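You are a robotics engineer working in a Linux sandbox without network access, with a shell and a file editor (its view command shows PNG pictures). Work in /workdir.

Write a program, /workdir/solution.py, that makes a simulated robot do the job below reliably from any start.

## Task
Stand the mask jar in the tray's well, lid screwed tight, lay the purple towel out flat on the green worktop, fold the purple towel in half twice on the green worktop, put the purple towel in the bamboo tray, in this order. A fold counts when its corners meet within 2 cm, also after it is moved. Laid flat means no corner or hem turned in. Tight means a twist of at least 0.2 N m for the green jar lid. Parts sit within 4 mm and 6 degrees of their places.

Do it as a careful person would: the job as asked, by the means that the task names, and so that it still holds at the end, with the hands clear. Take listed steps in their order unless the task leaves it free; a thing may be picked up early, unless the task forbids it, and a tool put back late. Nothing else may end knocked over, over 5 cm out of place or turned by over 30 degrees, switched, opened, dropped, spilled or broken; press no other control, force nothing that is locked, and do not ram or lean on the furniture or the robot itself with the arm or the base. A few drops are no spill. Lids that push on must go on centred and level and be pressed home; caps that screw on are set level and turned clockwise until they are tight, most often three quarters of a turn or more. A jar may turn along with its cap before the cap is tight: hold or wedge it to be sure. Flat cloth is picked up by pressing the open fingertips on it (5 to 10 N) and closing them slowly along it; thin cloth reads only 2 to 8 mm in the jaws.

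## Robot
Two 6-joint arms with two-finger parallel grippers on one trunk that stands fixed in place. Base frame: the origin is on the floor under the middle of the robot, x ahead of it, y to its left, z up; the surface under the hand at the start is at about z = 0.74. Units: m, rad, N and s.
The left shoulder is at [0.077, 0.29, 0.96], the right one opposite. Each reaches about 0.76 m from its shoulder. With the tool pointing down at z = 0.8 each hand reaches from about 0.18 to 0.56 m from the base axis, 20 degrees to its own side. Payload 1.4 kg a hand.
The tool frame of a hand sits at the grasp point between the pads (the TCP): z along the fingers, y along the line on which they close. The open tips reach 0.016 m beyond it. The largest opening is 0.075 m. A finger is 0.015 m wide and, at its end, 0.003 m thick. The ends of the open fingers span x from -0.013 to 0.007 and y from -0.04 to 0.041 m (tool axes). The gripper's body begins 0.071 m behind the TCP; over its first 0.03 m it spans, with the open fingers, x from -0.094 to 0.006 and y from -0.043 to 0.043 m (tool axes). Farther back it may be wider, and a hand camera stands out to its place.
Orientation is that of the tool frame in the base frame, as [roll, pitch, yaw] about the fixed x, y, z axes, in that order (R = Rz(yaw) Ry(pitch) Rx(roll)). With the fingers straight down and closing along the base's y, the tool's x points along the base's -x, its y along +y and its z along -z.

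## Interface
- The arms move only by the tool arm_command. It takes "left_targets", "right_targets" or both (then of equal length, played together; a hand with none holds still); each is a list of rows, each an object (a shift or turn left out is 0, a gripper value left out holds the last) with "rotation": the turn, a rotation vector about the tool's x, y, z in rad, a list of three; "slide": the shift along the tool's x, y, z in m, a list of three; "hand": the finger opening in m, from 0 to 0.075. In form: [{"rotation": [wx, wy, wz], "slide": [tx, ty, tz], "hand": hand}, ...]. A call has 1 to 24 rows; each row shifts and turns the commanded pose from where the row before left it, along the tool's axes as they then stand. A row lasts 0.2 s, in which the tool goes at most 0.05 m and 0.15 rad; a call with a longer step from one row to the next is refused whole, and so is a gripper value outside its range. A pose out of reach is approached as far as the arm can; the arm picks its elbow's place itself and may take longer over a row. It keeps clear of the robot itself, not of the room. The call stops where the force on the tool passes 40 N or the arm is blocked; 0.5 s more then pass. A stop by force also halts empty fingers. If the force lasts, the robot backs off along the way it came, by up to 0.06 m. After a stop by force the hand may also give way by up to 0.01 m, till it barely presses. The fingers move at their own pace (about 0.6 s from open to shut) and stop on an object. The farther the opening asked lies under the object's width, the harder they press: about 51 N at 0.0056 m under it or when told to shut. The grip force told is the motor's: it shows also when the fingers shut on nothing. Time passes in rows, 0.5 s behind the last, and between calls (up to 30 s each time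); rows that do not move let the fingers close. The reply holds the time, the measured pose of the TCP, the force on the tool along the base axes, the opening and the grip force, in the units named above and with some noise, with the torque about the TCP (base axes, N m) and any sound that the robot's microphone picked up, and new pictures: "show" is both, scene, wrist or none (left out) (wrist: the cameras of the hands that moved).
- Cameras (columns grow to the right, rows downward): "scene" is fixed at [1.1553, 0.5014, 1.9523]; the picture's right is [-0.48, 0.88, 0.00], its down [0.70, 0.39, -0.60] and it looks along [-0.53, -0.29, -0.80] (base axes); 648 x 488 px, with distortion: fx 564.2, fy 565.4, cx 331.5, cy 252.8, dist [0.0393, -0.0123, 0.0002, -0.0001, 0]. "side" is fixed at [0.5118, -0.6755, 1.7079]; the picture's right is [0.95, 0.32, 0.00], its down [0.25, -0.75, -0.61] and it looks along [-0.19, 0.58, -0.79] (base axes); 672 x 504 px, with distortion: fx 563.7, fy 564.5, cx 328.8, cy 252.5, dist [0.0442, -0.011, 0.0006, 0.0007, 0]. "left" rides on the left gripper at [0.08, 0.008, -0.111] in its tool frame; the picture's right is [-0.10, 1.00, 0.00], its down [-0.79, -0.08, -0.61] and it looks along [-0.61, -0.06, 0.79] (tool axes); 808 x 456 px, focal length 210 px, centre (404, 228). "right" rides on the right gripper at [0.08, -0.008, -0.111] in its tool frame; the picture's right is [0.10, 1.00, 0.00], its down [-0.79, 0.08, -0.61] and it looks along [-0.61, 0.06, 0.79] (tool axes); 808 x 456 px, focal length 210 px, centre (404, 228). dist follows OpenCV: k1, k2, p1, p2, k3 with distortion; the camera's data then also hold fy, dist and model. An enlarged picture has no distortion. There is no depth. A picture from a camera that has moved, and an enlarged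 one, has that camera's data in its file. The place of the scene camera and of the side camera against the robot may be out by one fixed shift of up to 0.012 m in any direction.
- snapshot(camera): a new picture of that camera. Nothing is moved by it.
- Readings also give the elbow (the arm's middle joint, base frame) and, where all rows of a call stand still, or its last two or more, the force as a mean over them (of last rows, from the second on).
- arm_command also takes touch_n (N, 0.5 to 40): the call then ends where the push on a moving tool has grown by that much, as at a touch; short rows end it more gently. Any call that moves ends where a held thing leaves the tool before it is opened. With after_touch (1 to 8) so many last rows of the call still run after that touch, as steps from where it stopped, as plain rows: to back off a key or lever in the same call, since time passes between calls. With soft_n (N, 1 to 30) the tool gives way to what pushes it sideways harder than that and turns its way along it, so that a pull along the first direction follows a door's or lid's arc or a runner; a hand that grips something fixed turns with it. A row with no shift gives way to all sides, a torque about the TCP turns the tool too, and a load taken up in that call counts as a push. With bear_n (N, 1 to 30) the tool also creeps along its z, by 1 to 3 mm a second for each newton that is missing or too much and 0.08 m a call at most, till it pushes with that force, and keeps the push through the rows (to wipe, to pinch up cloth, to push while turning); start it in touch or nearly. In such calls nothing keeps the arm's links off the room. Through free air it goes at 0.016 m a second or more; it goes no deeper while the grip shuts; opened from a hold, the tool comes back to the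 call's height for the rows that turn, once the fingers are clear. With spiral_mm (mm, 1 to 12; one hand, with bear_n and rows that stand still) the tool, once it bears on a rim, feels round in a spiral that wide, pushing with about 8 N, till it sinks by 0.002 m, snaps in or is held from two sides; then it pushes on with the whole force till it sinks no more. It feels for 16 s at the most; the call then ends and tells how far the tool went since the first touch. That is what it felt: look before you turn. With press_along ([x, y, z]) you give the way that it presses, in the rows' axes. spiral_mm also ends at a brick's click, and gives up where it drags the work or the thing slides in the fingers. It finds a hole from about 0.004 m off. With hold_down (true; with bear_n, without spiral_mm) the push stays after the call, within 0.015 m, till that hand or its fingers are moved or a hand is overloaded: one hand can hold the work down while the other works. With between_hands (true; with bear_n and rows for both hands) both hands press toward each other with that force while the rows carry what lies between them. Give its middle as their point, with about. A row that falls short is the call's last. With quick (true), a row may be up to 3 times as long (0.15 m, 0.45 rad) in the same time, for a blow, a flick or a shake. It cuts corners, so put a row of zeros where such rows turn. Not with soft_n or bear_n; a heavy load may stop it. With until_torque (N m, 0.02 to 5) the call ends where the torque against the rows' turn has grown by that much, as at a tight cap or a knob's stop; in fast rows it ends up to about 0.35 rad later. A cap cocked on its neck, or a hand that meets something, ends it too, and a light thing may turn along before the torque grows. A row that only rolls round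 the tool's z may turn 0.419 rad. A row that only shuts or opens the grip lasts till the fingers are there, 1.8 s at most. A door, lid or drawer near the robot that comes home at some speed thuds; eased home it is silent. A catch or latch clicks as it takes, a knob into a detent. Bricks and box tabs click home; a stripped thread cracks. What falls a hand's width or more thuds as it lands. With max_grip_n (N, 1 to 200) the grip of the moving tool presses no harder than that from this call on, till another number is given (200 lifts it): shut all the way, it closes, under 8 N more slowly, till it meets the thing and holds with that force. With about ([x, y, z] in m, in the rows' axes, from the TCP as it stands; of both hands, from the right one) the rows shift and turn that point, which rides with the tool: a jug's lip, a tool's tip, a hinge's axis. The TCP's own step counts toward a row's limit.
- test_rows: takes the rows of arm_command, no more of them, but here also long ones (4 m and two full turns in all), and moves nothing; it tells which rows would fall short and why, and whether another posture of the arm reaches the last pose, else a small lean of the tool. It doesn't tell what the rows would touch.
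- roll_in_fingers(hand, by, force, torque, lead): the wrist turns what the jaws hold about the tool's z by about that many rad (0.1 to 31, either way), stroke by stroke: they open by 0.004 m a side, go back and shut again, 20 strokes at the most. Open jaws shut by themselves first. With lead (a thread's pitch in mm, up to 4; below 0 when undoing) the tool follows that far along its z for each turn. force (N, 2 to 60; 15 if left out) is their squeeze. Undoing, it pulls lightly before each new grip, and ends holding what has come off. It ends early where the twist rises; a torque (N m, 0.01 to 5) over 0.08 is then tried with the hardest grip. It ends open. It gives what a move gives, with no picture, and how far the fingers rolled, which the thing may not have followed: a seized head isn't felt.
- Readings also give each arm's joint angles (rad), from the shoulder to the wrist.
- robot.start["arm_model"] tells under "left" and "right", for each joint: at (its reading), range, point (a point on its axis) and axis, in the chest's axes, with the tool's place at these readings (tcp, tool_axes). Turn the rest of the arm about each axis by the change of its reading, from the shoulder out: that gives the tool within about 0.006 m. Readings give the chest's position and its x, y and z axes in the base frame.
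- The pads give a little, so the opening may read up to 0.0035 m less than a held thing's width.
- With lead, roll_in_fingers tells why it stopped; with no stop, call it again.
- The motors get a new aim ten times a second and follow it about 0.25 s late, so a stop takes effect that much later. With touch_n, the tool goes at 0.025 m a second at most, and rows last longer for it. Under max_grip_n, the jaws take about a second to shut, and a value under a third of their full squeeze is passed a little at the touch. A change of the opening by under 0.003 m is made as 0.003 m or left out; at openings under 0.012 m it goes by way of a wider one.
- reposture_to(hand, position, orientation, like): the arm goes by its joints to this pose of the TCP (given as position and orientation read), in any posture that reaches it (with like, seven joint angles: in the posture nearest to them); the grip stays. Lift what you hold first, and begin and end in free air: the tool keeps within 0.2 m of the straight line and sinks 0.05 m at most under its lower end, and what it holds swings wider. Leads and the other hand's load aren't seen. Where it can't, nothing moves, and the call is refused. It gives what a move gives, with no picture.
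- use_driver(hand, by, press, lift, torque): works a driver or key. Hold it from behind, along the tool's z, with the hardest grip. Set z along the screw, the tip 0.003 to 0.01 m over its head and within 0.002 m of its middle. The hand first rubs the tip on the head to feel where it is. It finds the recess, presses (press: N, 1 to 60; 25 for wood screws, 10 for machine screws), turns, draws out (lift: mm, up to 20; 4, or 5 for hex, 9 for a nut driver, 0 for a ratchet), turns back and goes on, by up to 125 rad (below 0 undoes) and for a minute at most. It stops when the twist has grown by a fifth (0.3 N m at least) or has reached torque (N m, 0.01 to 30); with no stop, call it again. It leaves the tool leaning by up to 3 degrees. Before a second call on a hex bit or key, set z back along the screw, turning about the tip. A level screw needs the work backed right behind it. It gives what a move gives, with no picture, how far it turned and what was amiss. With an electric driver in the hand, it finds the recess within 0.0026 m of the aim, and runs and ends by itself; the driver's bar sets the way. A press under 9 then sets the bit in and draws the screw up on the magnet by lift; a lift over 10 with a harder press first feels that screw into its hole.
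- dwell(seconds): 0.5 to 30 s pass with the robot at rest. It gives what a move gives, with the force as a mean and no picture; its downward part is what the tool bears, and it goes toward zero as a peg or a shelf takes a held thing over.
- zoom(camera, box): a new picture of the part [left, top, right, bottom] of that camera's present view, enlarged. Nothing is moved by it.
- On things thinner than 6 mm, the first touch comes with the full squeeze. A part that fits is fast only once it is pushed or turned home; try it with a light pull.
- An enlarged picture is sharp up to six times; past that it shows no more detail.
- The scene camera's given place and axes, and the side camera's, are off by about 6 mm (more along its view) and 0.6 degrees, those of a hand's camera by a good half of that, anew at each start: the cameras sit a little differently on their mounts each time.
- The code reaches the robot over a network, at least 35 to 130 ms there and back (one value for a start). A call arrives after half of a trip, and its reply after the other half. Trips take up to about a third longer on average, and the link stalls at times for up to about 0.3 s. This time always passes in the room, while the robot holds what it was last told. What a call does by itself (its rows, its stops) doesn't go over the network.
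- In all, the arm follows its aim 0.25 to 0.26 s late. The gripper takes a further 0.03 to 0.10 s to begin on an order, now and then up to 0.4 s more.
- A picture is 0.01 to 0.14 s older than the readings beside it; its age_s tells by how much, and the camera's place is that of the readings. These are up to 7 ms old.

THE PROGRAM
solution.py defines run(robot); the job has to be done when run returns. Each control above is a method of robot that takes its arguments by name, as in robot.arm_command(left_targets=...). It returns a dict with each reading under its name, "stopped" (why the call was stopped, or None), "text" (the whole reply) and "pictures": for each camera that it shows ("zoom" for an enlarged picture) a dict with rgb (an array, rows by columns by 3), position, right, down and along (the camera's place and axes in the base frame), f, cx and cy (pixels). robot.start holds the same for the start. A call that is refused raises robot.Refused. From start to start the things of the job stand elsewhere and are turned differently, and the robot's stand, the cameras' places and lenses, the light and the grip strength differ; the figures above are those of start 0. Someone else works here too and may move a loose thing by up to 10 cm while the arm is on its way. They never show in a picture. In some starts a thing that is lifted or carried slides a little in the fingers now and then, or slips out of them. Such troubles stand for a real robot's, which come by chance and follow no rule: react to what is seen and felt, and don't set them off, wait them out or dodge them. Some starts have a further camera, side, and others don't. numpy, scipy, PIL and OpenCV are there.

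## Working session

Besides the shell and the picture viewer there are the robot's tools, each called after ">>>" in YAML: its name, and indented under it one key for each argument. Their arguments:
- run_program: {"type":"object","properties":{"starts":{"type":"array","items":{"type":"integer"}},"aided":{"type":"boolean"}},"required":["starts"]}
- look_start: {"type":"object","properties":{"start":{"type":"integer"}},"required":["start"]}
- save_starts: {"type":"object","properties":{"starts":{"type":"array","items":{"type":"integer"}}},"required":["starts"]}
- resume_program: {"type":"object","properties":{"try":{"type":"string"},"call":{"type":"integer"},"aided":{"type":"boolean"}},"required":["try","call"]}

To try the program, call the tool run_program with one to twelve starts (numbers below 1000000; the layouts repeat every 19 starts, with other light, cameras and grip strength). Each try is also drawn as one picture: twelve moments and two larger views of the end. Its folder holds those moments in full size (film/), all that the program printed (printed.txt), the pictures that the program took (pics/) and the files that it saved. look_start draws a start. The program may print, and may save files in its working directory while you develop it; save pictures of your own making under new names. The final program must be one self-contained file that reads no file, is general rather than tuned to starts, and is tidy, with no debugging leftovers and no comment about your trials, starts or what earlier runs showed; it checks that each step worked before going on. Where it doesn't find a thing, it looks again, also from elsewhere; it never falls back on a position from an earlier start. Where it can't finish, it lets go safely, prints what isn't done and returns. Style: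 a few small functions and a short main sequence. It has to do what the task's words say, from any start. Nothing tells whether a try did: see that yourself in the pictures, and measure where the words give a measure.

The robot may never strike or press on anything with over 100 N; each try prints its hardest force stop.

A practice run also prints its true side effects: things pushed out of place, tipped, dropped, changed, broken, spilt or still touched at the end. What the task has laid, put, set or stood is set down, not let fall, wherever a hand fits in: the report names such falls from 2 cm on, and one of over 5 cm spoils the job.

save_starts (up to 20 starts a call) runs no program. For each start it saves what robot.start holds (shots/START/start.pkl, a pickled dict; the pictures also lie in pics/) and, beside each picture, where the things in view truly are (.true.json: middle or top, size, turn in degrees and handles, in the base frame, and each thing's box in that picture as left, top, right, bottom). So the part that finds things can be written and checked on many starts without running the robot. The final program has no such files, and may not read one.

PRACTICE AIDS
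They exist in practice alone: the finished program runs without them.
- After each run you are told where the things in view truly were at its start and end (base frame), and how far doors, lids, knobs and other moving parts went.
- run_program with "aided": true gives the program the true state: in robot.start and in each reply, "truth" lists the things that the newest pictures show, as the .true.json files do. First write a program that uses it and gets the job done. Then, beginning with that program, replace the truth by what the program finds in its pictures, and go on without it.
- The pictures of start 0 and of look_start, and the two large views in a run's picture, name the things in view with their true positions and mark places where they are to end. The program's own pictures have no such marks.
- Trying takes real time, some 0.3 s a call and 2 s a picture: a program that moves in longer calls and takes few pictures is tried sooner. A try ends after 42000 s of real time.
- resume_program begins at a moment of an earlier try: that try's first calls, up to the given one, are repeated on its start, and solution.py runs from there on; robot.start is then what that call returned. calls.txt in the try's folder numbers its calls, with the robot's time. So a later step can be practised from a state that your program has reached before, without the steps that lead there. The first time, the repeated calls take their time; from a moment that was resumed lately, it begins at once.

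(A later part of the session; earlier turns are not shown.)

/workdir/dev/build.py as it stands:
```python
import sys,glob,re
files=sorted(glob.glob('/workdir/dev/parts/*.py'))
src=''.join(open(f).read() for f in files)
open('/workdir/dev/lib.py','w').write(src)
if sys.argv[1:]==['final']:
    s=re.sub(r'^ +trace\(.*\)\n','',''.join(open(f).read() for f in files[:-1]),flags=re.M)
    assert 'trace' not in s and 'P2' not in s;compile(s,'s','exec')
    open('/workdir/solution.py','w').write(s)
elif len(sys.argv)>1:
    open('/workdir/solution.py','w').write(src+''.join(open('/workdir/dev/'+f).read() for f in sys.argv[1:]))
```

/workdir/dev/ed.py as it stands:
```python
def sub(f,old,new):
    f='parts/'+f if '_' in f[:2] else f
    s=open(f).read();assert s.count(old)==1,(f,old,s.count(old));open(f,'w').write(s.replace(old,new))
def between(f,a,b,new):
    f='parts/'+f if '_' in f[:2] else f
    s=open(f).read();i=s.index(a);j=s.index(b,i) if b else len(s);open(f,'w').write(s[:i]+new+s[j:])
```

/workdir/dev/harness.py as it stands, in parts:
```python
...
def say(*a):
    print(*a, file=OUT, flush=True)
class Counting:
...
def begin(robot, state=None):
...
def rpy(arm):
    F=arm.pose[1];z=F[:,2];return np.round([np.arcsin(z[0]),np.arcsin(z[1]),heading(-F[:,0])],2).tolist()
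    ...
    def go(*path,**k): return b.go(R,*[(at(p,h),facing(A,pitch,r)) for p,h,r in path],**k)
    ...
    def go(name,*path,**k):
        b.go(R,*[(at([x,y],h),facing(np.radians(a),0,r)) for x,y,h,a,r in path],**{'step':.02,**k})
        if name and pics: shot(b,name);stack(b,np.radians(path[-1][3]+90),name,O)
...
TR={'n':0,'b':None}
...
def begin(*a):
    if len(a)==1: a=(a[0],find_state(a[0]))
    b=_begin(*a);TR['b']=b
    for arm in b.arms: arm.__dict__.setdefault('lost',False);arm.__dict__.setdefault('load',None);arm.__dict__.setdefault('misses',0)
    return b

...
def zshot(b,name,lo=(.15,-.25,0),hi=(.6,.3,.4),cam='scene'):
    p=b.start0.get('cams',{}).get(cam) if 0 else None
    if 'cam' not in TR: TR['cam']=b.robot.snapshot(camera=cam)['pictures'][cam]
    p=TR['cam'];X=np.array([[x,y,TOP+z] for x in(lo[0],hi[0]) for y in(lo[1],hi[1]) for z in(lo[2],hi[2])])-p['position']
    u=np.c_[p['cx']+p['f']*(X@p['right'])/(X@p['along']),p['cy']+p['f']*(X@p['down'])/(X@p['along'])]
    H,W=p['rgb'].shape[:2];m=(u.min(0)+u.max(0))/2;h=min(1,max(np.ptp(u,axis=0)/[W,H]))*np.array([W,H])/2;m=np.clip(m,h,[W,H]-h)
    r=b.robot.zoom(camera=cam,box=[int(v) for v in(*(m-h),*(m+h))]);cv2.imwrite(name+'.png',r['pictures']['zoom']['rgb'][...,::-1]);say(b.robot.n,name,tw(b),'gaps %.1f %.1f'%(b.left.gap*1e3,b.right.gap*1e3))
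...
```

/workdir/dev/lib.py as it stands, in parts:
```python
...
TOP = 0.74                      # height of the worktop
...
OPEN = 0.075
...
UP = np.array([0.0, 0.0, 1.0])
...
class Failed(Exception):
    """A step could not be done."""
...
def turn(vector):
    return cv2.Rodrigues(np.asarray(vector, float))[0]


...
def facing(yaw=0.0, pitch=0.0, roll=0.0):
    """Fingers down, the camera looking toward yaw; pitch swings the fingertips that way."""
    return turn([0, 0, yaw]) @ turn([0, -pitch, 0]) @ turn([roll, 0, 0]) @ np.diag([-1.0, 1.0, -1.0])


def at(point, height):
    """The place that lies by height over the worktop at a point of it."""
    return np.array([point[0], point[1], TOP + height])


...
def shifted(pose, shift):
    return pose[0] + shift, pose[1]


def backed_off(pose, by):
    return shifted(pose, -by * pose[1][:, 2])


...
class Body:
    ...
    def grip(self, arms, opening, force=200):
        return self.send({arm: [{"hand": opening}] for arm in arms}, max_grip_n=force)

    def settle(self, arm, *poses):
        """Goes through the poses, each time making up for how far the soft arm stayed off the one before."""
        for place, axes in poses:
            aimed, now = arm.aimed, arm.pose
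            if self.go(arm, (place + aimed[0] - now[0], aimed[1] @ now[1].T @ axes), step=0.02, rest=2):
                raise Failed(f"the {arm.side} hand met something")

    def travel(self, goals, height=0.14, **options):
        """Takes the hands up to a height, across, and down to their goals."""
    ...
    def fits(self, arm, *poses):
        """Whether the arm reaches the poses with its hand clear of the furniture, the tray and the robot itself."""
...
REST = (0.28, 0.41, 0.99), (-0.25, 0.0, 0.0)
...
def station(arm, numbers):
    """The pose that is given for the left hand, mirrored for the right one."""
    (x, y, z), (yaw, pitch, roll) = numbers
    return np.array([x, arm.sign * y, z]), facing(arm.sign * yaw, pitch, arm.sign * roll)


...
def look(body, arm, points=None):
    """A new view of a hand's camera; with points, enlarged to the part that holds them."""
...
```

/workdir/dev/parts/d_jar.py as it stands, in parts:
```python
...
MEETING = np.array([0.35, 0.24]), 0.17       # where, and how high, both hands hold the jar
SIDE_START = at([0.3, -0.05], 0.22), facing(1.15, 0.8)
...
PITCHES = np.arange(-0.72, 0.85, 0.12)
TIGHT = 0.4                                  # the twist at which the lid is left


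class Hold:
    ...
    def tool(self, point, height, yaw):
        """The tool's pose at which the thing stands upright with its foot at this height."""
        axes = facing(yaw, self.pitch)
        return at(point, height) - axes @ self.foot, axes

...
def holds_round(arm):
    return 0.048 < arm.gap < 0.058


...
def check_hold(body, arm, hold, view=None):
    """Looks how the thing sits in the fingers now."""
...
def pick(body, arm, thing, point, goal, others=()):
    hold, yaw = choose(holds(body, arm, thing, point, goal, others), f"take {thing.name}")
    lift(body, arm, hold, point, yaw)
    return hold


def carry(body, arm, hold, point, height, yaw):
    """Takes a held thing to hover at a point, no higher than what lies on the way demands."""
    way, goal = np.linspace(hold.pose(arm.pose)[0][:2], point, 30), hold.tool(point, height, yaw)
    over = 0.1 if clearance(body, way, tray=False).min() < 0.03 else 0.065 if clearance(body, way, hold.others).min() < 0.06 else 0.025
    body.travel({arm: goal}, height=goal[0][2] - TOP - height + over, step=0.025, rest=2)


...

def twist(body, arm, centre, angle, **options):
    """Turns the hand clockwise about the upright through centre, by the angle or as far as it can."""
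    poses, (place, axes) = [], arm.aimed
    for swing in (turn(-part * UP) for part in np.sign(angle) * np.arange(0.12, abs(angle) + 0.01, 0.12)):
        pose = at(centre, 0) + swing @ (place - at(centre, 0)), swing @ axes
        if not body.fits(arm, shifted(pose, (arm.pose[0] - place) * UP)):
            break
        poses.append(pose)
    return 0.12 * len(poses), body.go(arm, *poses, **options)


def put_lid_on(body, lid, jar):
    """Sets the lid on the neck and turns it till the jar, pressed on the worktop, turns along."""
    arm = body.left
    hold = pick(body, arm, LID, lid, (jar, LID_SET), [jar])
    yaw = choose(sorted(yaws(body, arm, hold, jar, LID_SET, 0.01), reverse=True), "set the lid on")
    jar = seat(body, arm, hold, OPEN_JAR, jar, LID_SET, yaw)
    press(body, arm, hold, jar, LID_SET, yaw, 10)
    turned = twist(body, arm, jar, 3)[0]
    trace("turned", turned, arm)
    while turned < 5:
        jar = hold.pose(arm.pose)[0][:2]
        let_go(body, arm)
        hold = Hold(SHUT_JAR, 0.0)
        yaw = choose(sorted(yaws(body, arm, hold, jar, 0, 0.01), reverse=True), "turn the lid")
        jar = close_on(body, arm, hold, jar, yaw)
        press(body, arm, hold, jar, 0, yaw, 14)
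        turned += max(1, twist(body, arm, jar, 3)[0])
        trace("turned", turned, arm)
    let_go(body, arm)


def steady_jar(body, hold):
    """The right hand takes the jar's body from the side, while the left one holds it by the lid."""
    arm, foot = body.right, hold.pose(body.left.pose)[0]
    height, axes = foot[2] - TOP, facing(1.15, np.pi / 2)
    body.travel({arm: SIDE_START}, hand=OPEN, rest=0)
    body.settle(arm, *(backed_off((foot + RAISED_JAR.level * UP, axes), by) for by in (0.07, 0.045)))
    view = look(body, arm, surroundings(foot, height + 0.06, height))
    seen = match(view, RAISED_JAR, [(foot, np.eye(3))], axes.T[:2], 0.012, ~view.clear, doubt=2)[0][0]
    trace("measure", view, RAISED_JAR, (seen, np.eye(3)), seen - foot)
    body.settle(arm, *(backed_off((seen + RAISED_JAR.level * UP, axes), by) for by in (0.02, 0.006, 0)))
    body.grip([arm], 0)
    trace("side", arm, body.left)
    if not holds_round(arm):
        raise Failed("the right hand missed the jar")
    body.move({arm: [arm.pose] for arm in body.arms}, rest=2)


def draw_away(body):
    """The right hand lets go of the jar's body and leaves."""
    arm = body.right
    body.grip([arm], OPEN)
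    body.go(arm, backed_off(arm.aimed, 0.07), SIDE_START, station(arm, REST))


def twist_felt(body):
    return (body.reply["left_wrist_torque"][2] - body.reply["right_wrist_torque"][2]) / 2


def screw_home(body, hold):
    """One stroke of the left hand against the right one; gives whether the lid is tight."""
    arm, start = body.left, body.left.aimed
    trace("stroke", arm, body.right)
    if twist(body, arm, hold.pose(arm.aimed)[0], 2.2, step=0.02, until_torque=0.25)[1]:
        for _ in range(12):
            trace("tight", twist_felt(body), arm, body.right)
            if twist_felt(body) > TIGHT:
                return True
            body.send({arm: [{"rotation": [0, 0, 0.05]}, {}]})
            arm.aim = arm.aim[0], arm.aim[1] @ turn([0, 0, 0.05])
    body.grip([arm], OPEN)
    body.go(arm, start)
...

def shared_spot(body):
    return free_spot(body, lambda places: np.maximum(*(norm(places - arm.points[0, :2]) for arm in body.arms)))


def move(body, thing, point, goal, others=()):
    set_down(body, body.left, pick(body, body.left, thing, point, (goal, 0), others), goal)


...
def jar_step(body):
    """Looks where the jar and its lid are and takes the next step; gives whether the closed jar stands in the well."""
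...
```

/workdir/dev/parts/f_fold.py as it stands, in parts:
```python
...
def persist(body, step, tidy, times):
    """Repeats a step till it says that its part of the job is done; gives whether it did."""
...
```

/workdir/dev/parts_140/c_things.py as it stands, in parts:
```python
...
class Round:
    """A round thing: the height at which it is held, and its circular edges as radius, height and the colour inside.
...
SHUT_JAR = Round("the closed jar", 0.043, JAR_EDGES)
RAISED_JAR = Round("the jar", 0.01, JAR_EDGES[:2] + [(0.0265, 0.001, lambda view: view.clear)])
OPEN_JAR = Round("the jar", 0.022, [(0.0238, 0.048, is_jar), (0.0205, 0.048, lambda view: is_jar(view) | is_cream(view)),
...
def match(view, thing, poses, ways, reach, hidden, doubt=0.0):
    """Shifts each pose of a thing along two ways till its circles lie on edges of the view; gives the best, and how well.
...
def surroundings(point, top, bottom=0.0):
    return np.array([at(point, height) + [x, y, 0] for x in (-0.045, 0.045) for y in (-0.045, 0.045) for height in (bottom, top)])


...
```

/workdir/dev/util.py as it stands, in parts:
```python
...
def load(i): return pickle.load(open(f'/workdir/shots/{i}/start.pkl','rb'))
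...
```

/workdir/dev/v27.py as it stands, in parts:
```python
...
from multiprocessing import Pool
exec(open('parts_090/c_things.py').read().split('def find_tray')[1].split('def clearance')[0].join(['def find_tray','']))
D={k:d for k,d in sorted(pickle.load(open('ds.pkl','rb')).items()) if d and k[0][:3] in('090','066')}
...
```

```bash
cd /workdir/dev; grep -n "^def \|^class " harness.py; sed -n '/^class /,/^def true_of/p' harness.py | head -70; sed -n '/^def begin/,/^def /p' harness.py; sed -n '/^def fresh/,/^def /p' harness.py
```

```text
6:def say(*a):
8:class Counting:
22:def save_state(b, **extra):
27:def begin(robot, state=None):
46:def mine(b, p):
49:def true_of(b, name, key='centre'): return mine(b, b.robot.truth[name][key])
50:def keep(name, v):
53:def tell(b, arm, tag=''):
56:def box(c,r,h): return np.array([[c[0]+i*r,c[1]+j*r,TOP+k*h] for i in(-1,1) for j in(-1,1) for k in(0,1)])
57:def towel(b,tag=''):
61:def shot(b,name,cam='scene'):
63:def pinch0(b,spots,opening=.04,depth=.004,rows=5):
69:def depth(a,p,force): return force*norm(np.array(p[:2])-a.points[1][:2])**2/60
70:def pinch1(b,spots,opening=.05,force=8,layers=1,grip=30,above=.06):
77:def fold1(b,c):
91:def spread(c): return "spread %.0f"%(max(norm(c[i,:2]-c[j,:2]) for i in range(4) for j in range(i))*1e3)
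92:def purple(v): return norm(v.tint-[-.54,-.78])<.35
93:def rect_of(b,views,h=.008):
97:def scoop_pose(arm,point,way,tilt,h,opening=OPEN,flip=1):
101:def crease_pose(pin,way,gap,tilt,h,flip=1):
104:def crease_grip(b,arm,e,way,D=.05,t0=.15,t1=.15,force=7,flip=1,n=14):
113:def pattern(b,u,tag=''):
117:def stack(b,u,tag='',order=(1,0,3,2)):
121:def rpy(arm):
123:def flip2(b,D=.05,w=.03,s=.03,tilt=0.,pitch=.15,rim=-.253,pics=True):
142:def grab(b,arm,e,way,D=.055,tilt=.15,force=7):
146:def flip1(b,D=.035,w=.022,s=.02,shear=.007,goal=.45,op=.055,pics=True,hold=False):
164:def into_tray(b,c,A,near,yc,D=.06,w=.035,pics=True):
179:def keep_all(name,views):
182:def mosaic(b,shape,views,name):
192:def tw(b):
196:def trace(tag,*a):
219:def find_state(robot):
229:def begin(*a):
235:def tr(b,tag):
240:def zshot(b,name,lo=(.15,-.25,0),hi=(.6,.3,.4),cam='scene'):
248:def trace(*a):
251:def fresh(b):
253:def pairs(b,tag):
259:def stack2(b,tag):
264:def trace(tag,*a):
278:def trace(tag,*a):
284:def trace(tag,*a):
293:def trace(tag,*a):
class Counting:
    def __init__(s, r): s.watch = 0; s.r = r; s.n = 0; s.truth = {}; s.note(r.start)
    def note(s, reply):
        for t in reply.get('truth') or []: s.truth[t['name']] = t
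    def __getattr__(s, k):
        f = getattr(s.r, k)
        if k in ('start', 'Refused'): return f
        def g(**kw):
            if k=='arm_command' and 'show' not in kw and getattr(s,'watch',0): kw['show']='wrist'
            s.n += 1; reply = f(**kw); s.note(reply)
            odd = [l[:300] for l in reply['text'].split('\n') if not l.startswith(('left_', 'right_', 'chest', 't:', 'left joints allow', 'right joints allow', 'stops so far', 'picture'))]
            if odd and k not in ('snapshot', 'zoom', 'test_rows'): say('  !', s.n, k, odd)
            return reply
        return g
def save_state(b, **extra):
    st = dict(arms=[{k: v for k, v in a.__dict__.items() if k not in('reply','load')} for a in b.arms], top=b.worktop.numbers, n=b.robot.n, truth=b.robot.truth,
              extra={**getattr(b, 'extra', {}), **extra}, model=b.start0, job={k:getattr(b,k) for k in('tight','tried','folds','closed','troubled','foldings','squarings')}, tray=b.tray.__dict__)
    b.extra = st['extra']
    pickle.dump(st, open(f'state_{b.robot.n}.pkl', 'wb')); pass
def begin(robot, state=None):
    r = Counting(robot)
    if state is None:
        b = Body(r); b.start0 = {k: v for k, v in robot.start.items() if k != 'pictures'}; b.views = survey(b)
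        keep_all('views',b.views)
        T = r.truth; c = T.get('green worktop', {}).get('top'); w = b.worktop
        b.extra = {}
        if c:
            mid = np.array([w.far - .305 - .003, (w.left + w.right) / 2 + .001]); b.extra['gauge'] = (np.array(c[:2]), mid, w.numbers[0])
        save_state(b); return b
    st = pickle.load(open(state, 'rb')); b = Body.__new__(Body); b.robot = r; r.n = st['n']; r.truth = {**st['truth'], **r.truth}
    b.left, b.right = b.arms = Arm.__new__(Arm), Arm.__new__(Arm)
    for a, d in zip(b.arms, st['arms']): a.__dict__.update(d)
    b.worktop = Worktop(st['top']); b.extra = st['extra']; b.start0 = st['model']; b.reply = robot.start
    if 'left_position' in robot.start: b.take(robot.start)
    b.troubled=False;b.tried=[(0,0)]
    b.__dict__.update(st.get('job') or dict(tight=b.extra.get('tight',True),tried=[],folds=0,closed=np.pi))
    if 'tray' in st: b.tray=Tray.__new__(Tray);b.tray.__dict__.update(st['tray'])
    return b
def mine(b, p):
    c, mid, yaw = b.extra['gauge']; p = np.array(p, float); out = p.copy()
    out[..., :2] = (p[..., :2] - c + mid) @ turn([0, 0, yaw])[:2, :2].T; return out
def true_of(b, name, key='centre'): return mine(b, b.robot.truth[name][key])
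def begin(robot, state=None):
    r = Counting(robot)
    if state is None:
        b = Body(r); b.start0 = {k: v for k, v in robot.start.items() if k != 'pictures'}; b.views = survey(b)
        keep_all('views',b.views)
        T = r.truth; c = T.get('green worktop', {}).get('top'); w = b.worktop
        b.extra = {}
        if c:
            mid = np.array([w.far - .305 - .003, (w.left + w.right) / 2 + .001]); b.extra['gauge'] = (np.array(c[:2]), mid, w.numbers[0])
        save_state(b); return b
    st = pickle.load(open(state, 'rb')); b = Body.__new__(Body); b.robot = r; r.n = st['n']; r.truth = {**st['truth'], **r.truth}
    b.left, b.right = b.arms = Arm.__new__(Arm), Arm.__new__(Arm)
    for a, d in zip(b.arms, st['arms']): a.__dict__.update(d)
    b.worktop = Worktop(st['top']); b.extra = st['extra']; b.start0 = st['model']; b.reply = robot.start
    if 'left_position' in robot.start: b.take(robot.start)
    b.troubled=False;b.tried=[(0,0)]
    b.__dict__.update(st.get('job') or dict(tight=b.extra.get('tight',True),tried=[],folds=0,closed=np.pi))
    if 'tray' in st: b.tray=Tray.__new__(Tray);b.tray.__dict__.update(st['tray'])
    return b
def mine(b, p):
def begin(*a):
    if len(a)==1: a=(a[0],find_state(a[0]))
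    b=_begin(*a);TR['b']=b
    for arm in b.arms: arm.__dict__.setdefault('lost',False);arm.__dict__.setdefault('load',None);arm.__dict__.setdefault('misses',0)
    return b

def tr(b,tag):
def fresh(b):
    b.robot.snapshot(camera='scene');return mine(b,b.robot.truth['purple towel']['own_corners'])
def pairs(b,tag):
```

```bash
cd /workdir; ls runs | tail -8; ls runs/140_start435 | head -20; cat runs/140_start435/printed.txt | tail -30; python3 - <<'E'
import json,glob
f=sorted(glob.glob('/workdir/shots/0/pics/*scene.true.json'))
print(f)
for t in json.load(open(f[0])) if f else []:
    if 'jar' in str(t.get('name','')): print(t)
E
```

```text
140_start433
140_start434
140_start435
141_start435
142_start435
143_start435
144_start435
145_start435
calls.txt
film
film.png
pics
printed.txt
solution.py
Trying again: the jar isn't where it was seen
The closed jar stands in the well, and the folded towel lies in the tray.
['/workdir/shots/0/pics/000_scene.true.json']Traceback (most recent call last):
  File "<stdin>", line 5, in <module>
AttributeError: 'str' object has no attribute 'get'
```

```bash
cd /workdir; python3 - <<'E'
import json,glob
d=json.load(open('/workdir/shots/0/pics/000_scene.true.json'))
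print(type(d), list(d)[:10])
for k,v in d.items():
    if isinstance(v,list):
        for t in v:
            if 'jar' in str(t)[:80] or 'well' in str(t)[:80]: print(t)
    else: print(k, str(v)[:600])
E
sed -n 192,232p dev/harness.py | cut -c1-260; cat runs/145_start435/printed.txt | cut -c1-500; cat runs/144_start435/printed.txt | cut -c1-500
```

```text
<class 'dict'> ['time_s', 'things']
time_s 0.0
{'name': 'mask jar', 'centre': [0.412, 0.37, 0.764], 'size': [0.054, 0.054, 0.048], 'yaw': 0.0, 'tilt': 0, 'foot_top_z': [0.74, 0.788], 'box': [420, 298, 444, 325]}
{'name': 'green jar lid', 'centre': [0.506, 0.371, 0.747], 'size': [0.056, 0.056, 0.014], 'yaw': 146.0, 'tilt': 0, 'foot_top_z': [0.74, 0.754], 'box': [404, 333, 429, 358]}
def tw(b):
    if 'purple towel' not in b.robot.truth or 'gauge' not in b.extra: return ''
    t=b.robot.truth['purple towel'];c=mine(b,t['own_corners'])
    return f"{((c-TOP*UP)*1e3).round().astype(int).tolist()} open {t['lies_open']} top {round((t['top_z']-TOP)*1e3)}".replace(', ',' ')
def trace(tag,*a):
    b=TR['b'];out=[]
    if tag=='held' or b is None: return
    if tag=='shot': shot(b,f's{b.robot.n+1}');say(b.robot.n,'shot',tw(b));return
    if tag=='shape':
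        mosaic(b,a[0],a[1],f'o{b.robot.n}');keep_all(f'views_{b.robot.n}',a[1]);save_state(b);say(b.robot.n,'shape %.3f'%a[0].share,tw(b),*a[2:]);return
    if a and isinstance(a[0],View):
        v,th,pose=a[:3];I=v.rgb.copy()
        for p in v.pixels(pose[0]+th.points@pose[1].T): cv2.circle(I,(int(p[0]+.5),int(p[1]+.5)),1,(255,0,0),-1)
        TR['n']+=1;cv2.imwrite(f"m{TR['n']}.png",I[::-1,::-1,::-1]);keep(f"m{TR['n']}",v);out.append(f"[m{TR['n']}] {th.name}")
        a=((pose[0]-TOP*UP),)+a[3:]
    for x in a:
        if isinstance(x,Arm):
            r=b.reply;out.append(f"{x.side[0]} {np.round((x.pose[0]-TOP*UP)*1e3).astype(int).tolist()} {rpy(x)} Fz {r[x.side+'_wrist_force'][2]} gap {x.gap*1e3:.1f}".replace(', ',' '))
        elif isinstance(x,tuple): out.append(str(np.round((x[0]-TOP*UP)*1e3,1)))
        elif isinstance(x,np.ndarray): out.append(str(np.round(x*1e3,1)))
        elif isinstance(x,float): out.append(f'{x:.4g}' if abs(x)<.1 else f'{x:.2f}')
        else: out.append(str(x))
    say(b.robot.n,tag,*out)
    if tag=='step': save_state(b,tight=b.tight);keep_all(f'views_{b.robot.n}',b.views)
    T=b.robot.truth
    if getattr(b.robot,'watch',0) and tag in('turned','down','lid above seat','tight','seated','aligned') and 'mask jar' in T:
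        say('      true',*[f"{n[-3:]} {np.round((true_of(b,n)-TOP*UP)*1e3).astype(int)} yaw {T[n]['yaw']} tilt {T[n]['tilt']}" for n in('green jar lid','mask jar')])
def find_state(robot):
    import glob
    if robot.start['t']==0: return None
    j=np.r_[np.array(robot.start['left_joint angles'])[JOINTS],np.array(robot.start['right_joint angles'])[JOINTS]]
    for f in sorted(glob.glob('/workdir/runs/0[5-9]*/state_*.pkl')+glob.glob('/workdir/runs/[1-9]*/state_*.pkl')):
        try: st=pickle.load(open(f,'rb'))
        except Exception: continue
        if abs(np.r_[st['arms'][0]['joints'],st['arms'][1]['joints']]-j).max()<1e-6: say('from',f);return f
    raise RuntimeError('no state')
_begin=begin
def begin(*a):
    if len(a)==1: a=(a[0],find_state(a[0]))
    b=_begin(*a);TR['b']=b
    for arm in b.arms: arm.__dict__.setdefault('lost',False);arm.__dict__.setdefault('load',None);arm.__dict__.setdefault('misses',0)
17:0.07 24:0.07 27:0.16 32:0.29 36:0.34 40:0.49 41:0.26 45:0.64 38:0.06 38:0.00 | dz 0.022 8 8 157.0 [0.1, 0.2, -0.7] [0.344, 0.249, 0.924] [0.3761, 0.2338, 0.9624] [0.3445, 0.2443, 0.9162]
40:0.06 40:0.04 40:0.01 40:0.01 40:0.03 40:0.01 40:0.04 40:0.04 40:0.00 40:0.01 | dz 0.022 10 10 156.0 [1.9, -0.4, 0.4] [0.349, 0.244, 0.917] [0.3745, 0.2332, 0.9619] [0.3474, 0.2403, 0.9089]
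57:0.04 57:0.07 57:0.03 57:0.02 57:0.04 57:0.06 57:0.04 57:0.04 57:0.03 57:0.04 | dz 0.022 10 10 156.0 [0.1, 0.5, -0.4] [0.35, 0.243, 0.915] [0.3745, 0.2334, 0.9609] [0.3482, 0.2392, 0.9074]
0:0.08 5:0.21 8:0.48 14:0.56 25:0.12 32:0.11 39:0.06 46:0.07 53:0.07 60:0.06 67:0.12 74:0.10 81:0.06 88:0.10 | dz 0.021 2 2 154.0 [1.5, 1.0, 0.0]
122:-0.89 119:-0.03 118:0.01 118:0.01 118:-0.01 118:0.03 118:0.01 118:-0.01 118:0.02 118:-0.03 118:0.04 118:0.01 118:-0.04 118:0.02 | dz 0.02 22 22 158.0 [-0.5, -3.5, 2.2]
106:0.05 106:0.04 106:0.02 106:0.04 106:0.07 106:0.04 106:0.07 106:0.02 106:0.03 106:0.02 106:0.04 106:0.04 106:0.03 106:0.04 | dz 0.011 58 58 159.0 [-2.9, 1.1, -0.8]
104:0.07 104:0.04 104:0.02 104:0.06 104:0.05 104:0.04 104:0.05 104:0.04 104:0.04 104:0.03 104:0.01 104:0.04 104:0.06 104:0.04 | dz 0.01 61 61 158.0 [-2.6, 0.5, -0.4]
```

```bash
cd /workdir/dev; cp -r parts parts_145; cat > e_.py <<'E'
from ed import *
sub("d_jar.py","TIGHT = 0.4                                  # the twist at which the lid is left\n",
"""STROKE = 0.7, -0.6                           # the yaws between which the left hand's fingers keep clear of the right one's
TIGHT = 0.4                                  # the twist at which the lid is left
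""")
between("d_jar.py","def steady_jar(","def shared_spot(",'''def steady_jar(body, hold):
    """The right fingertips take the jar's foot from the side, while the left hand holds it by the lid."""
    arm, foot = body.right, hold.pose(body.left.pose)[0]
    height, axes = foot[2] - TOP, facing(1.15, np.pi / 2)
    body.settle(arm, *(backed_off((foot + RAISED_JAR.level * UP, axes), by) for by in (0.07, 0.045)))
    view = look(body, arm, surroundings(foot, height + 0.06, height))
    seen = match(view, RAISED_JAR, [(foot, np.eye(3))], axes.T[:2], 0.012, ~view.clear, doubt=2)[0][0]
    trace("measure", view, RAISED_JAR, (seen, np.eye(3)), seen - foot)
    body.settle(arm, *(backed_off((seen + RAISED_JAR.level * UP, axes), by) for by in (0.026, 0.013, 0.007)))
    body.grip([arm], 0)
    if not holds_round(arm):
        raise Failed("the right hand missed the jar")
    body.move({arm: [arm.pose] for arm in body.arms}, rest=2)
    trace("side", arm, body.left)


def release_jar(body):
    """Takes the strain off both hands; the right one lets go of the jar and draws back."""
    body.move({arm: [arm.pose] for arm in body.arms})
    body.grip([body.right], OPEN)
    body.go(body.right, backed_off(body.right.aimed, 0.06))


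def twist_felt(body):
    return (body.reply["left_wrist_torque"][2] - body.reply["right_wrist_torque"][2]) / 2


def stroke(body, hold, yaw):
    """The left hand turns the lid from a yaw on while the right one holds the jar; gives the yaw at which it got tight, or None."""
    arm = body.left
    body.go(arm, hold.tool(*MEETING, yaw), step=0.025, rest=2)
    check_hold(body, arm, hold)
    steady_jar(body, hold)
    centre = hold.pose(arm.aimed)[0]
    while yaw > STROKE[1] and twist_felt(body) < TIGHT:
        yaw -= 0.06
        if body.go(arm, swung(arm.aimed, centre, -0.06)) or not all(map(holds_round, body.arms)):
            raise Failed("the jar slipped as its lid was tightened")
        trace("tight", yaw)
    tight = twist_felt(body) >= TIGHT
    trace("stroke", yaw, tight)
    release_jar(body)
    return yaw if tight else None


def tighten(body, jar):
    """Lifts the jar by its lid and screws that tight against the other hand; gives how the jar is then held.
    The lid counts as tight once it resists again at once, with the hands set differently."""
    arm, stop = body.left, None
    hold = pick(body, arm, SHUT_JAR, jar, MEETING)
    carry(body, arm, hold, *MEETING, STROKE[0])
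    body.travel({body.right: SIDE_START}, hand=OPEN, rest=0)
    for _ in range(10):
        start = STROKE[0] if stop is None or stop < STROKE[0] - 0.5 else STROKE[0] - 0.5
        resisted, stop = stop is not None, stroke(body, hold, start)
        if resisted and stop is not None and start - stop < 0.4:
            body.go(body.right, SIDE_START, station(body.right, REST))
            check_hold(body, arm, hold)
            return hold
    raise Failed("the lid did not get tight")


''')
between("d_jar.py","def twist(body","def put_lid_on(",'''def swung(pose, centre, angle):
    """The pose, turned about the upright through centre."""
    swing = turn(angle * UP)
    return at(centre, 0) + swing @ (pose[0] - at(centre, 0)), swing @ pose[1]


def twist(body, arm, centre):
    """Turns the hand clockwise about the upright through centre, by half a turn or as far as it can; gives how far."""
    poses = []
    for angle in np.arange(0.12, 3.01, 0.12):
        pose = swung(arm.aimed, centre, -angle)
        if not body.fits(arm, shifted(pose, (arm.pose[0] - pose[0]) * UP)):
            break
        poses.append(pose)
    body.go(arm, *poses)
    return 0.12 * len(poses)


''')
sub("d_jar.py","    turned = twist(body, arm, jar, 3)[0]\n","    trace(\"turned\", 0.0, arm)\n    turned = twist(body, arm, jar)\n")
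sub("d_jar.py","twist(body, arm, jar, 3)[0])","twist(body, arm, jar))")
sub("d_jar.py","""        draw_away(body)
    for arm in body.arms:""","""        release_jar(body)
        body.go(body.right, SIDE_START, station(body.right, REST))
    for arm in body.arms:""")
sub("c_things.py",'RAISED_JAR = Round("the jar", 0.01,','RAISED_JAR = Round("the jar", 0.008,')
E
python3 e_.py; grep -n "swung\|draw_away\|twist(" parts/*.py | cut -c1-170
cat > exp85.py <<'E'
_t9=trace
R=dict(last=None,total=0,line=[])
def rel(b):
    b.robot.snapshot(camera='scene');T=b.robot.truth;j,l=T['mask jar'],T['green jar lid']
    r=j['yaw']-l['yaw']
    if R['last'] is not None: R['total']+=(r-R['last']+90)%360-90
    R['last']=r
    return j,l
def state(b):
    j,l=rel(b)
    return f"rel {R['last']%360:.0f} tot {R['total']:.0f} jaryaw {j['yaw']} dz {1e3*(l['centre'][2]-j['centre'][2]):.0f} tilt {j['tilt']} {l['tilt']}"
def trace(tag,*a):
    b=TR['b']
    if tag=='turned':
        if a[0]==0: R.update(last=None,total=0)
        say(b.robot.n,'TURNED %.0f'%np.degrees(a[0]),'F',b.reply['left_wrist_force'][2],'T',b.reply['left_wrist_torque'][2],state(b))
    elif tag=='side':
        _t9(tag,*a);say(b.robot.n,'SIDE %.2f'%twist_felt(b),state(b));zshot(b,f'g{b.robot.n}',(.30,.19,.15),(.40,.29,.27))
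    elif tag=='tight':
        if twist_felt(b)>.15 or len(R['line'])%4==0: rel(b);s='@%d'%R['total']
        else: s=''
        R['line'].append('%.2f/%.2f%s'%(b.reply['left_wrist_torque'][2],-b.reply['right_wrist_torque'][2],s))
    elif tag=='stroke':
        say(b.robot.n,'STROKE',*R['line'],'| yaw %.2f'%a[0],a[1],state(b),rpy(b.left),rpy(b.right));R['line']=[]
        zshot(b,f'h{b.robot.n}',(.30,.19,.15),(.40,.29,.27))
    else: _t9(tag,*a)
def step(b):
    return b.tight or jar_step(b)
def run(robot):
    import traceback
    t=time.time();b=begin(robot)
    try: say('JAR DONE',persist(b,step,put_back,16),state(b))
    except Exception: say(traceback.format_exc())
    say('wall',time.time()-t,b.reply['t'])
E
sed -n '/^def persist/,$p' parts/f_fold.py; sed -n 240,247p harness.py; python3 build.py harness.py exp85.py; python3 lint.py
```

```text
parts/a_motion.py:171:        """The axes with the fingertips swung outward or inward no more than it takes to reach the place."""
parts/a_motion.py:174:            if self.reaches((place + 0.012 * angle * out, swung := turn(angle * np.cross(out, UP)) @ axes), (place, swung)):
parts/a_motion.py:175:                return swung
parts/d_jar.py:32:        """The thing's pose, if it has swung between the pads by tilt."""
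parts/d_jar.py:218:def swung(pose, centre, angle):
parts/d_jar.py:224:def twist(body, arm, centre):
parts/d_jar.py:228:        pose = swung(arm.aimed, centre, -angle)
parts/d_jar.py:244:    turned = twist(body, arm, jar)
parts/d_jar.py:253:        turned += max(1, twist(body, arm, jar))
parts/d_jar.py:294:        if body.go(arm, swung(arm.aimed, centre, -0.06)) or not all(map(holds_round, body.arms)):
def persist(body, step, tidy, times):
    """Repeats a step till it says that its part of the job is done; gives whether it did."""
    body.troubled, body.mishaps = False, 0
    for _ in range(times):
        try:
            if body.mishaps:
                tidy(body)
            if step(body):
                rest(body)
                return True
            body.mishaps = 0
        except (Failed, body.robot.Refused, ValueError, IndexError, cv2.error) as mishap:
            print("Trying again:", mishap)
            trace("FAILED", mishap)
            body.troubled, body.mishaps, body.searching = True, body.mishaps + 1, isinstance(mishap, Missing)
    with suppress(Failed, body.robot.Refused):
        tidy(body)
        rest(body)
    return False


PARTS = [("finding the worktop and the tray", survey, rest, 3),
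         ("screwing the lid tight and standing the jar in the well", jar_step, put_back, 16),
         ("laying the towel flat, folding it twice and putting it in the tray", towel_step, lay_down, 80),
         ("making sure that the jar still stands in the well", jar_step, put_back, 5)]


def run(robot):
    body = Body(robot)
    for number, (_, *how) in enumerate(PARTS):
        if not persist(body, *how):
            print("Not done:", "; ".join(part[0] for part in PARTS[number:]))
            return
    print("The closed jar stands in the well, and the folded towel lies in the tray.")
def zshot(b,name,lo=(.15,-.25,0),hi=(.6,.3,.4),cam='scene'):
    p=b.start0.get('cams',{}).get(cam) if 0 else None
    if 'cam' not in TR: TR['cam']=b.robot.snapshot(camera=cam)['pictures'][cam]
    p=TR['cam'];X=np.array([[x,y,TOP+z] for x in(lo[0],hi[0]) for y in(lo[1],hi[1]) for z in(lo[2],hi[2])])-p['position']
    u=np.c_[p['cx']+p['f']*(X@p['right'])/(X@p['along']),p['cy']+p['f']*(X@p['down'])/(X@p['along'])]
    H,W=p['rgb'].shape[:2];m=(u.min(0)+u.max(0))/2;h=min(1,max(np.ptp(u,axis=0)/[W,H]))*np.array([W,H])/2;m=np.clip(m,h,[W,H]-h)
    r=b.robot.zoom(camera=cam,box=[int(v) for v in(*(m-h),*(m+h))]);cv2.imwrite(name+'.png',r['pictures']['zoom']['rgb'][...,::-1]);say(b.robot.n,name,tw(b),'gaps %.1f %.1f'%(b.left.gap*1e3,b.right.gap*1e3))
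_trace=trace
unused globals ['P2', 'rect_of', 'pinch0', 'pattern', 'os', 'tr', 'into_tray', 'fold1', 'grab', 'scoop_pose', 'crease_grip', 'run', 'flip1', 'flip2']
unused attrs {'watch'}
send UNDEFINED {'refusal'}
calibrate long 61
first_fold long 29
persist UNDEFINED {'mishap'}
trace unused {'things'}
unused __getattr__
unused pinch0
unused fold1
unused rect_of
rect_of unused {'b'}
unused scoop_pose
scoop_pose unused {'arm'}
unused crease_grip
unused pattern
unused flip2
unused grab
unused flip1
unused into_tray
into_tray unused {'L'}
find_state UNDEFINED {'glob'}
unused tr
trace UNDEFINED {'e'}
trace UNDEFINED {'e'}
run UNDEFINED {'traceback'}
2301 lines; >130: 48 max 323 functions 251
```

```bash
cd /workdir/dev; sed -i 's/def swung(/def turned_about(/; s/ swung(arm.aimed/ turned_about(arm.aimed/' parts/d_jar.py; grep -n "turned_about" parts/d_jar.py | cut -c1-140; python3 build.py harness.py exp85.py
```

```text
218:def turned_about(pose, centre, angle):
228:        pose = turned_about(arm.aimed, centre, -angle)
294:        if body.go(arm, turned_about(arm.aimed, centre, -0.06)) or not all(map(holds_round, body.arms)):
```

>>> run_program:
  starts: [336,337,338,339]
  aided: true

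```text
start 336: the program ran to its end; ended at 180 s after 151 calls; force stops 0; side effects: none; picture: runs/146_start336/film.png
truly, at the start (base frame, m): mask jar middle [0.328, 0.376, 0.764], turned -78.0 degrees; green jar lid middle [0.495, 0.354, 0.747], turned 57.0 degrees; purple towel middle [0.368, 0.01, 0.766], its own corners [[0.296, -0.061, 0.743], [0.461, -0.083, 0.743], [0.45, 0.109, 0.743], [0.284, -0.035, 0.769]], 26% lying open; green worktop top [0.435, -0.012, 0.74], turned -90.0 degrees; tray top [0.301, -0.348, 0.745], turned -90.0 degrees; compact lid middle [0.305, 0.57, 0.814], turned to -0.0 degrees (shut 0.0, open 115.0); blush compact middle [0.305, 0.57, 0.805], turned -90.0 degrees; stray mascara middle [0.395, 0.63, 0.86], turned 0.0 degrees; tester wipe middle [0.404, 0.517, 0.804], its own corners [[0.373, 0.55, 0.803], [0.375, 0.49, 0.803], [0.435, 0.484, 0.803], [0.433, 0.544, 0.803]], 100% lying open; tester brush middle [0.338, 0.687, 0.808], turned 86.0 degrees; bamboo tray middle [0.337, -0.348, 0.753], turned -90.0 degrees; tester brush middle [0.338, 0.727, 0.808], turned 86.0 degrees; glass cloth middle [0.538, 0.588, 0.803], its own corners [[0.459, 0.66, 0.804], [0.467, 0.512, 0.803], [0.614, 0.517, 0.803], [0.606, 0.665, 0.803]], 100% lying open
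truly, at the end (base frame, m): mask jar middle [0.286, -0.132, 0.764], turned -79.0 degrees; green jar lid middle [0.286, -0.132, 0.785], turned 160.0 degrees; purple towel middle [0.368, 0.01, 0.766], its own corners [[0.296, -0.061, 0.743], [0.461, -0.083, 0.743], [0.45, 0.109, 0.743], [0.284, -0.035, 0.769]], 26% lying open; green worktop top [0.435, -0.012, 0.74], turned -90.0 degrees; tray top [0.301, -0.348, 0.745], turned -90.0 degrees; compact lid middle [0.305, 0.57, 0.814], turned to -0.0 degrees (shut 0.0, open 115.0); blush compact middle [0.305, 0.57, 0.805], turned -90.0 degrees; tester wipe middle [0.404, 0.517, 0.804], its own corners [[0.373, 0.55, 0.803], [0.375, 0.49, 0.803], [0.435, 0.484, 0.803], [0.433, 0.544, 0.803]], 100% lying open; bamboo tray middle [0.337, -0.348, 0.753], turned -90.0 degrees; stray mascara middle [0.395, 0.63, 0.86], turned 0.0 degrees; pink scent flask middle [0.275, -0.633, 0.774], turned -85.0 degrees; tester brush middle [0.338, 0.687, 0.808], turned 86.0 degrees; atomiser pump middle [0.425, -0.653, 0.782], turned -90.0 degrees; glass cloth middle [0.538, 0.588, 0.803], its own corners [[0.459, 0.66, 0.804], [0.467, 0.512, 0.803], [0.614, 0.517, 0.803], [0.606, 0.665, 0.803]], 100% lying open; purple scent flask middle [0.291, -0.703, 0.774], turned -87.0 degrees; tester brush middle [0.338, 0.727, 0.808], turned 86.0 degrees
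truly, parts that move: compact lid turns from 0 (shut) to 115 (open) degrees: -0 at the start, -0 to -0 on the way, -0 at the end

start 337: the program ran to its end; ended at 218 s after 160 calls; force stops 0; side effects: none; picture: runs/146_start337/film.png
truly, at the start (base frame, m): mask jar middle [0.506, 0.336, 0.764], turned 11.0 degrees; green jar lid middle [0.432, 0.227, 0.747], turned -24.0 degrees; purple towel middle [0.466, 0.062, 0.762], its own corners [[0.374, 0.005, 0.743], [0.54, -0.039, 0.743], [0.602, 0.11, 0.743], [0.375, 0.006, 0.769]], 27% lying open; green worktop top [0.535, -0.012, 0.74], turned -90.0 degrees; tray top [0.401, -0.348, 0.745], turned -90.0 degrees; bamboo tray middle [0.437, -0.348, 0.753], turned -90.0 degrees
truly, at the end (base frame, m): mask jar middle [0.297, 0.007, 0.764], turned -23.0 degrees; green jar lid middle [0.297, 0.007, 0.785], turned 51.0 degrees; purple towel middle [0.466, 0.062, 0.762], its own corners [[0.374, 0.005, 0.743], [0.54, -0.039, 0.743], [0.602, 0.11, 0.743], [0.375, 0.006, 0.769]], 27% lying open; green worktop top [0.535, -0.012, 0.74], turned -90.0 degrees; tray top [0.401, -0.348, 0.745], turned -90.0 degrees; compact lid middle [0.405, 0.57, 0.814], turned to -0.0 degrees (shut 0.0, open 115.0); blush compact middle [0.405, 0.57, 0.805], turned -90.0 degrees; bamboo tray middle [0.437, -0.348, 0.753], turned -90.0 degrees; tester wipe middle [0.504, 0.517, 0.804], its own corners [[0.473, 0.55, 0.803], [0.475, 0.49, 0.803], [0.535, 0.484, 0.803], [0.533, 0.544, 0.803]], 100% lying open; pink scent flask middle [0.375, -0.633, 0.774], turned -85.0 degrees; stray mascara middle [0.495, 0.63, 0.86], turned 0.0 degrees; tester brush middle [0.438, 0.687, 0.808], turned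 86.0 degrees; purple scent flask middle [0.391, -0.703, 0.774], turned -87.0 degrees; tester brush middle [0.438, 0.727, 0.808], turned 86.0 degrees; atomiser pump middle [0.525, -0.653, 0.782], turned -90.0 degrees; atomiser pump middle [0.525, -0.703, 0.782], turned -90.0 degrees
truly, parts that move: compact lid turns from 0 (shut) to 115 (open) degrees: -0 at the start, -0 to -0 on the way, -0 at the end

start 338: the program ran to its end; ended at 327 s after 239 calls; force stops 0; side effects: none; picture: runs/146_start338/film.png
truly, at the start (base frame, m): mask jar middle [0.674, 0.35, 0.764], turned -63.0 degrees; green jar lid middle [0.506, 0.318, 0.747], turned 99.0 degrees; purple towel middle [0.498, 0.033, 0.764], its own corners [[0.412, 0.013, 0.743], [0.532, -0.09, 0.743], [0.633, 0.034, 0.759], [0.398, 0.012, 0.777]], 27% lying open; tray top [0.401, -0.298, 0.745], turned -90.0 degrees; bamboo tray middle [0.437, -0.298, 0.753], turned -90.0 degrees; tester wipe middle [0.504, 0.567, 0.804], its own corners [[0.473, 0.6, 0.803], [0.475, 0.54, 0.803], [0.535, 0.534, 0.803], [0.533, 0.594, 0.803]], 100% lying open; compact lid middle [0.405, 0.62, 0.814], turned to -0.0 degrees (shut 0.0, open 115.0); blush compact middle [0.405, 0.62, 0.805], turned -90.0 degrees
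truly, at the end (base frame, m): mask jar middle [0.294, 0.001, 0.764], turned -155.0 degrees; green jar lid middle [0.294, 0.001, 0.785], turned 155.0 degrees; purple towel middle [0.498, 0.033, 0.764], its own corners [[0.412, 0.013, 0.743], [0.532, -0.09, 0.743], [0.633, 0.034, 0.759], [0.398, 0.012, 0.777]], 27% lying open; tray top [0.401, -0.298, 0.745], turned -90.0 degrees; pink scent flask middle [0.375, -0.583, 0.774], turned -85.0 degrees; compact lid middle [0.405, 0.62, 0.814], turned to -0.0 degrees (shut 0.0, open 115.0); blush compact middle [0.405, 0.62, 0.805], turned -90.0 degrees; bamboo tray middle [0.437, -0.298, 0.753], turned -90.0 degrees; tester wipe middle [0.504, 0.567, 0.804], its own corners [[0.473, 0.6, 0.803], [0.475, 0.54, 0.803], [0.535, 0.534, 0.803], [0.533, 0.594, 0.803]], 100% lying open; purple scent flask middle [0.391, -0.653, 0.774], turned -87.0 degrees; atomiser pump middle [0.525, -0.603, 0.782], turned -90.0 degrees; stray mascara middle [0.495, 0.68, 0.86], turned 0.0 degrees; atomiser pump middle [0.525, -0.653, 0.782], turned -90.0 degrees; teal scent flask middle [0.383, -0.722, 0.774], turned -97.0 degrees; pump holder middle [0.525, -0.653, 0.769], turned -90.0 degrees; tester brush middle [0.438, 0.737, 0.808], turned 86.0 degrees
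truly, parts that move: compact lid turns from 0 (shut) to 115 (open) degrees: -0 at the start, -0 to -0 on the way, -0 at the end
Trying again: the jar isn't where it was seen
Trying again: a hand was stopped on its way

start 339: the program ran to its end; ended at 182 s after 147 calls; force stops 0; side effects: none; picture: runs/146_start339/film.png
truly, at the start (base frame, m): mask jar middle [0.365, 0.344, 0.764], turned -161.0 degrees; green jar lid middle [0.238, 0.479, 0.747], turned -127.0 degrees; purple towel middle [0.407, 0.213, 0.765], its own corners [[0.326, 0.16, 0.743], [0.48, 0.102, 0.743], [0.52, 0.29, 0.743], [0.307, 0.196, 0.777]], 27% lying open; green worktop top [0.435, 0.088, 0.74], turned -90.0 degrees; tray top [0.301, -0.248, 0.745], turned -90.0 degrees; bamboo tray middle [0.337, -0.248, 0.753], turned -90.0 degrees; tester wipe middle [0.404, 0.617, 0.804], its own corners [[0.373, 0.65, 0.803], [0.375, 0.59, 0.803], [0.435, 0.584, 0.803], [0.433, 0.644, 0.803]], 100% lying open; compact lid middle [0.305, 0.67, 0.814], turned to -0.0 degrees (shut 0.0, open 115.0); blush compact middle [0.305, 0.67, 0.805], turned -90.0 degrees
truly, at the end (base frame, m): mask jar middle [0.282, 0.001, 0.764], turned 139.0 degrees; green jar lid middle [0.282, 0.001, 0.785], turned -92.0 degrees; purple towel middle [0.407, 0.213, 0.765], its own corners [[0.326, 0.16, 0.743], [0.48, 0.102, 0.743], [0.52, 0.29, 0.743], [0.307, 0.196, 0.777]], 27% lying open; green worktop top [0.435, 0.088, 0.74], turned -90.0 degrees; tray top [0.301, -0.248, 0.745], turned -90.0 degrees; pink scent flask middle [0.275, -0.533, 0.774], turned -85.0 degrees; atomiser pump middle [0.425, -0.553, 0.782], turned -90.0 degrees; purple scent flask middle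 [0.291, -0.603, 0.774], turned -87.0 degrees; bamboo tray middle [0.337, -0.248, 0.753], turned -90.0 degrees; tester wipe middle [0.404, 0.617, 0.804], its own corners [[0.373, 0.65, 0.803], [0.375, 0.59, 0.803], [0.435, 0.584, 0.803], [0.433, 0.644, 0.803]], 100% lying open; atomiser pump middle [0.425, -0.603, 0.782], turned -90.0 degrees; compact lid middle [0.305, 0.67, 0.814], turned to -0.0 degrees (shut 0.0, open 115.0); blush compact middle [0.305, 0.67, 0.805], turned -90.0 degrees; pump holder middle [0.425, -0.603, 0.769], turned -90.0 degrees; teal scent flask middle [0.283, -0.672, 0.774], turned -97.0 degrees; atomiser pump middle [0.425, -0.653, 0.782], turned -90.0 degrees
truly, parts that move: compact lid turns from 0 (shut) to 115 (open) degrees: -0 at the start, -0 to -0 on the way, -0 at the end
```

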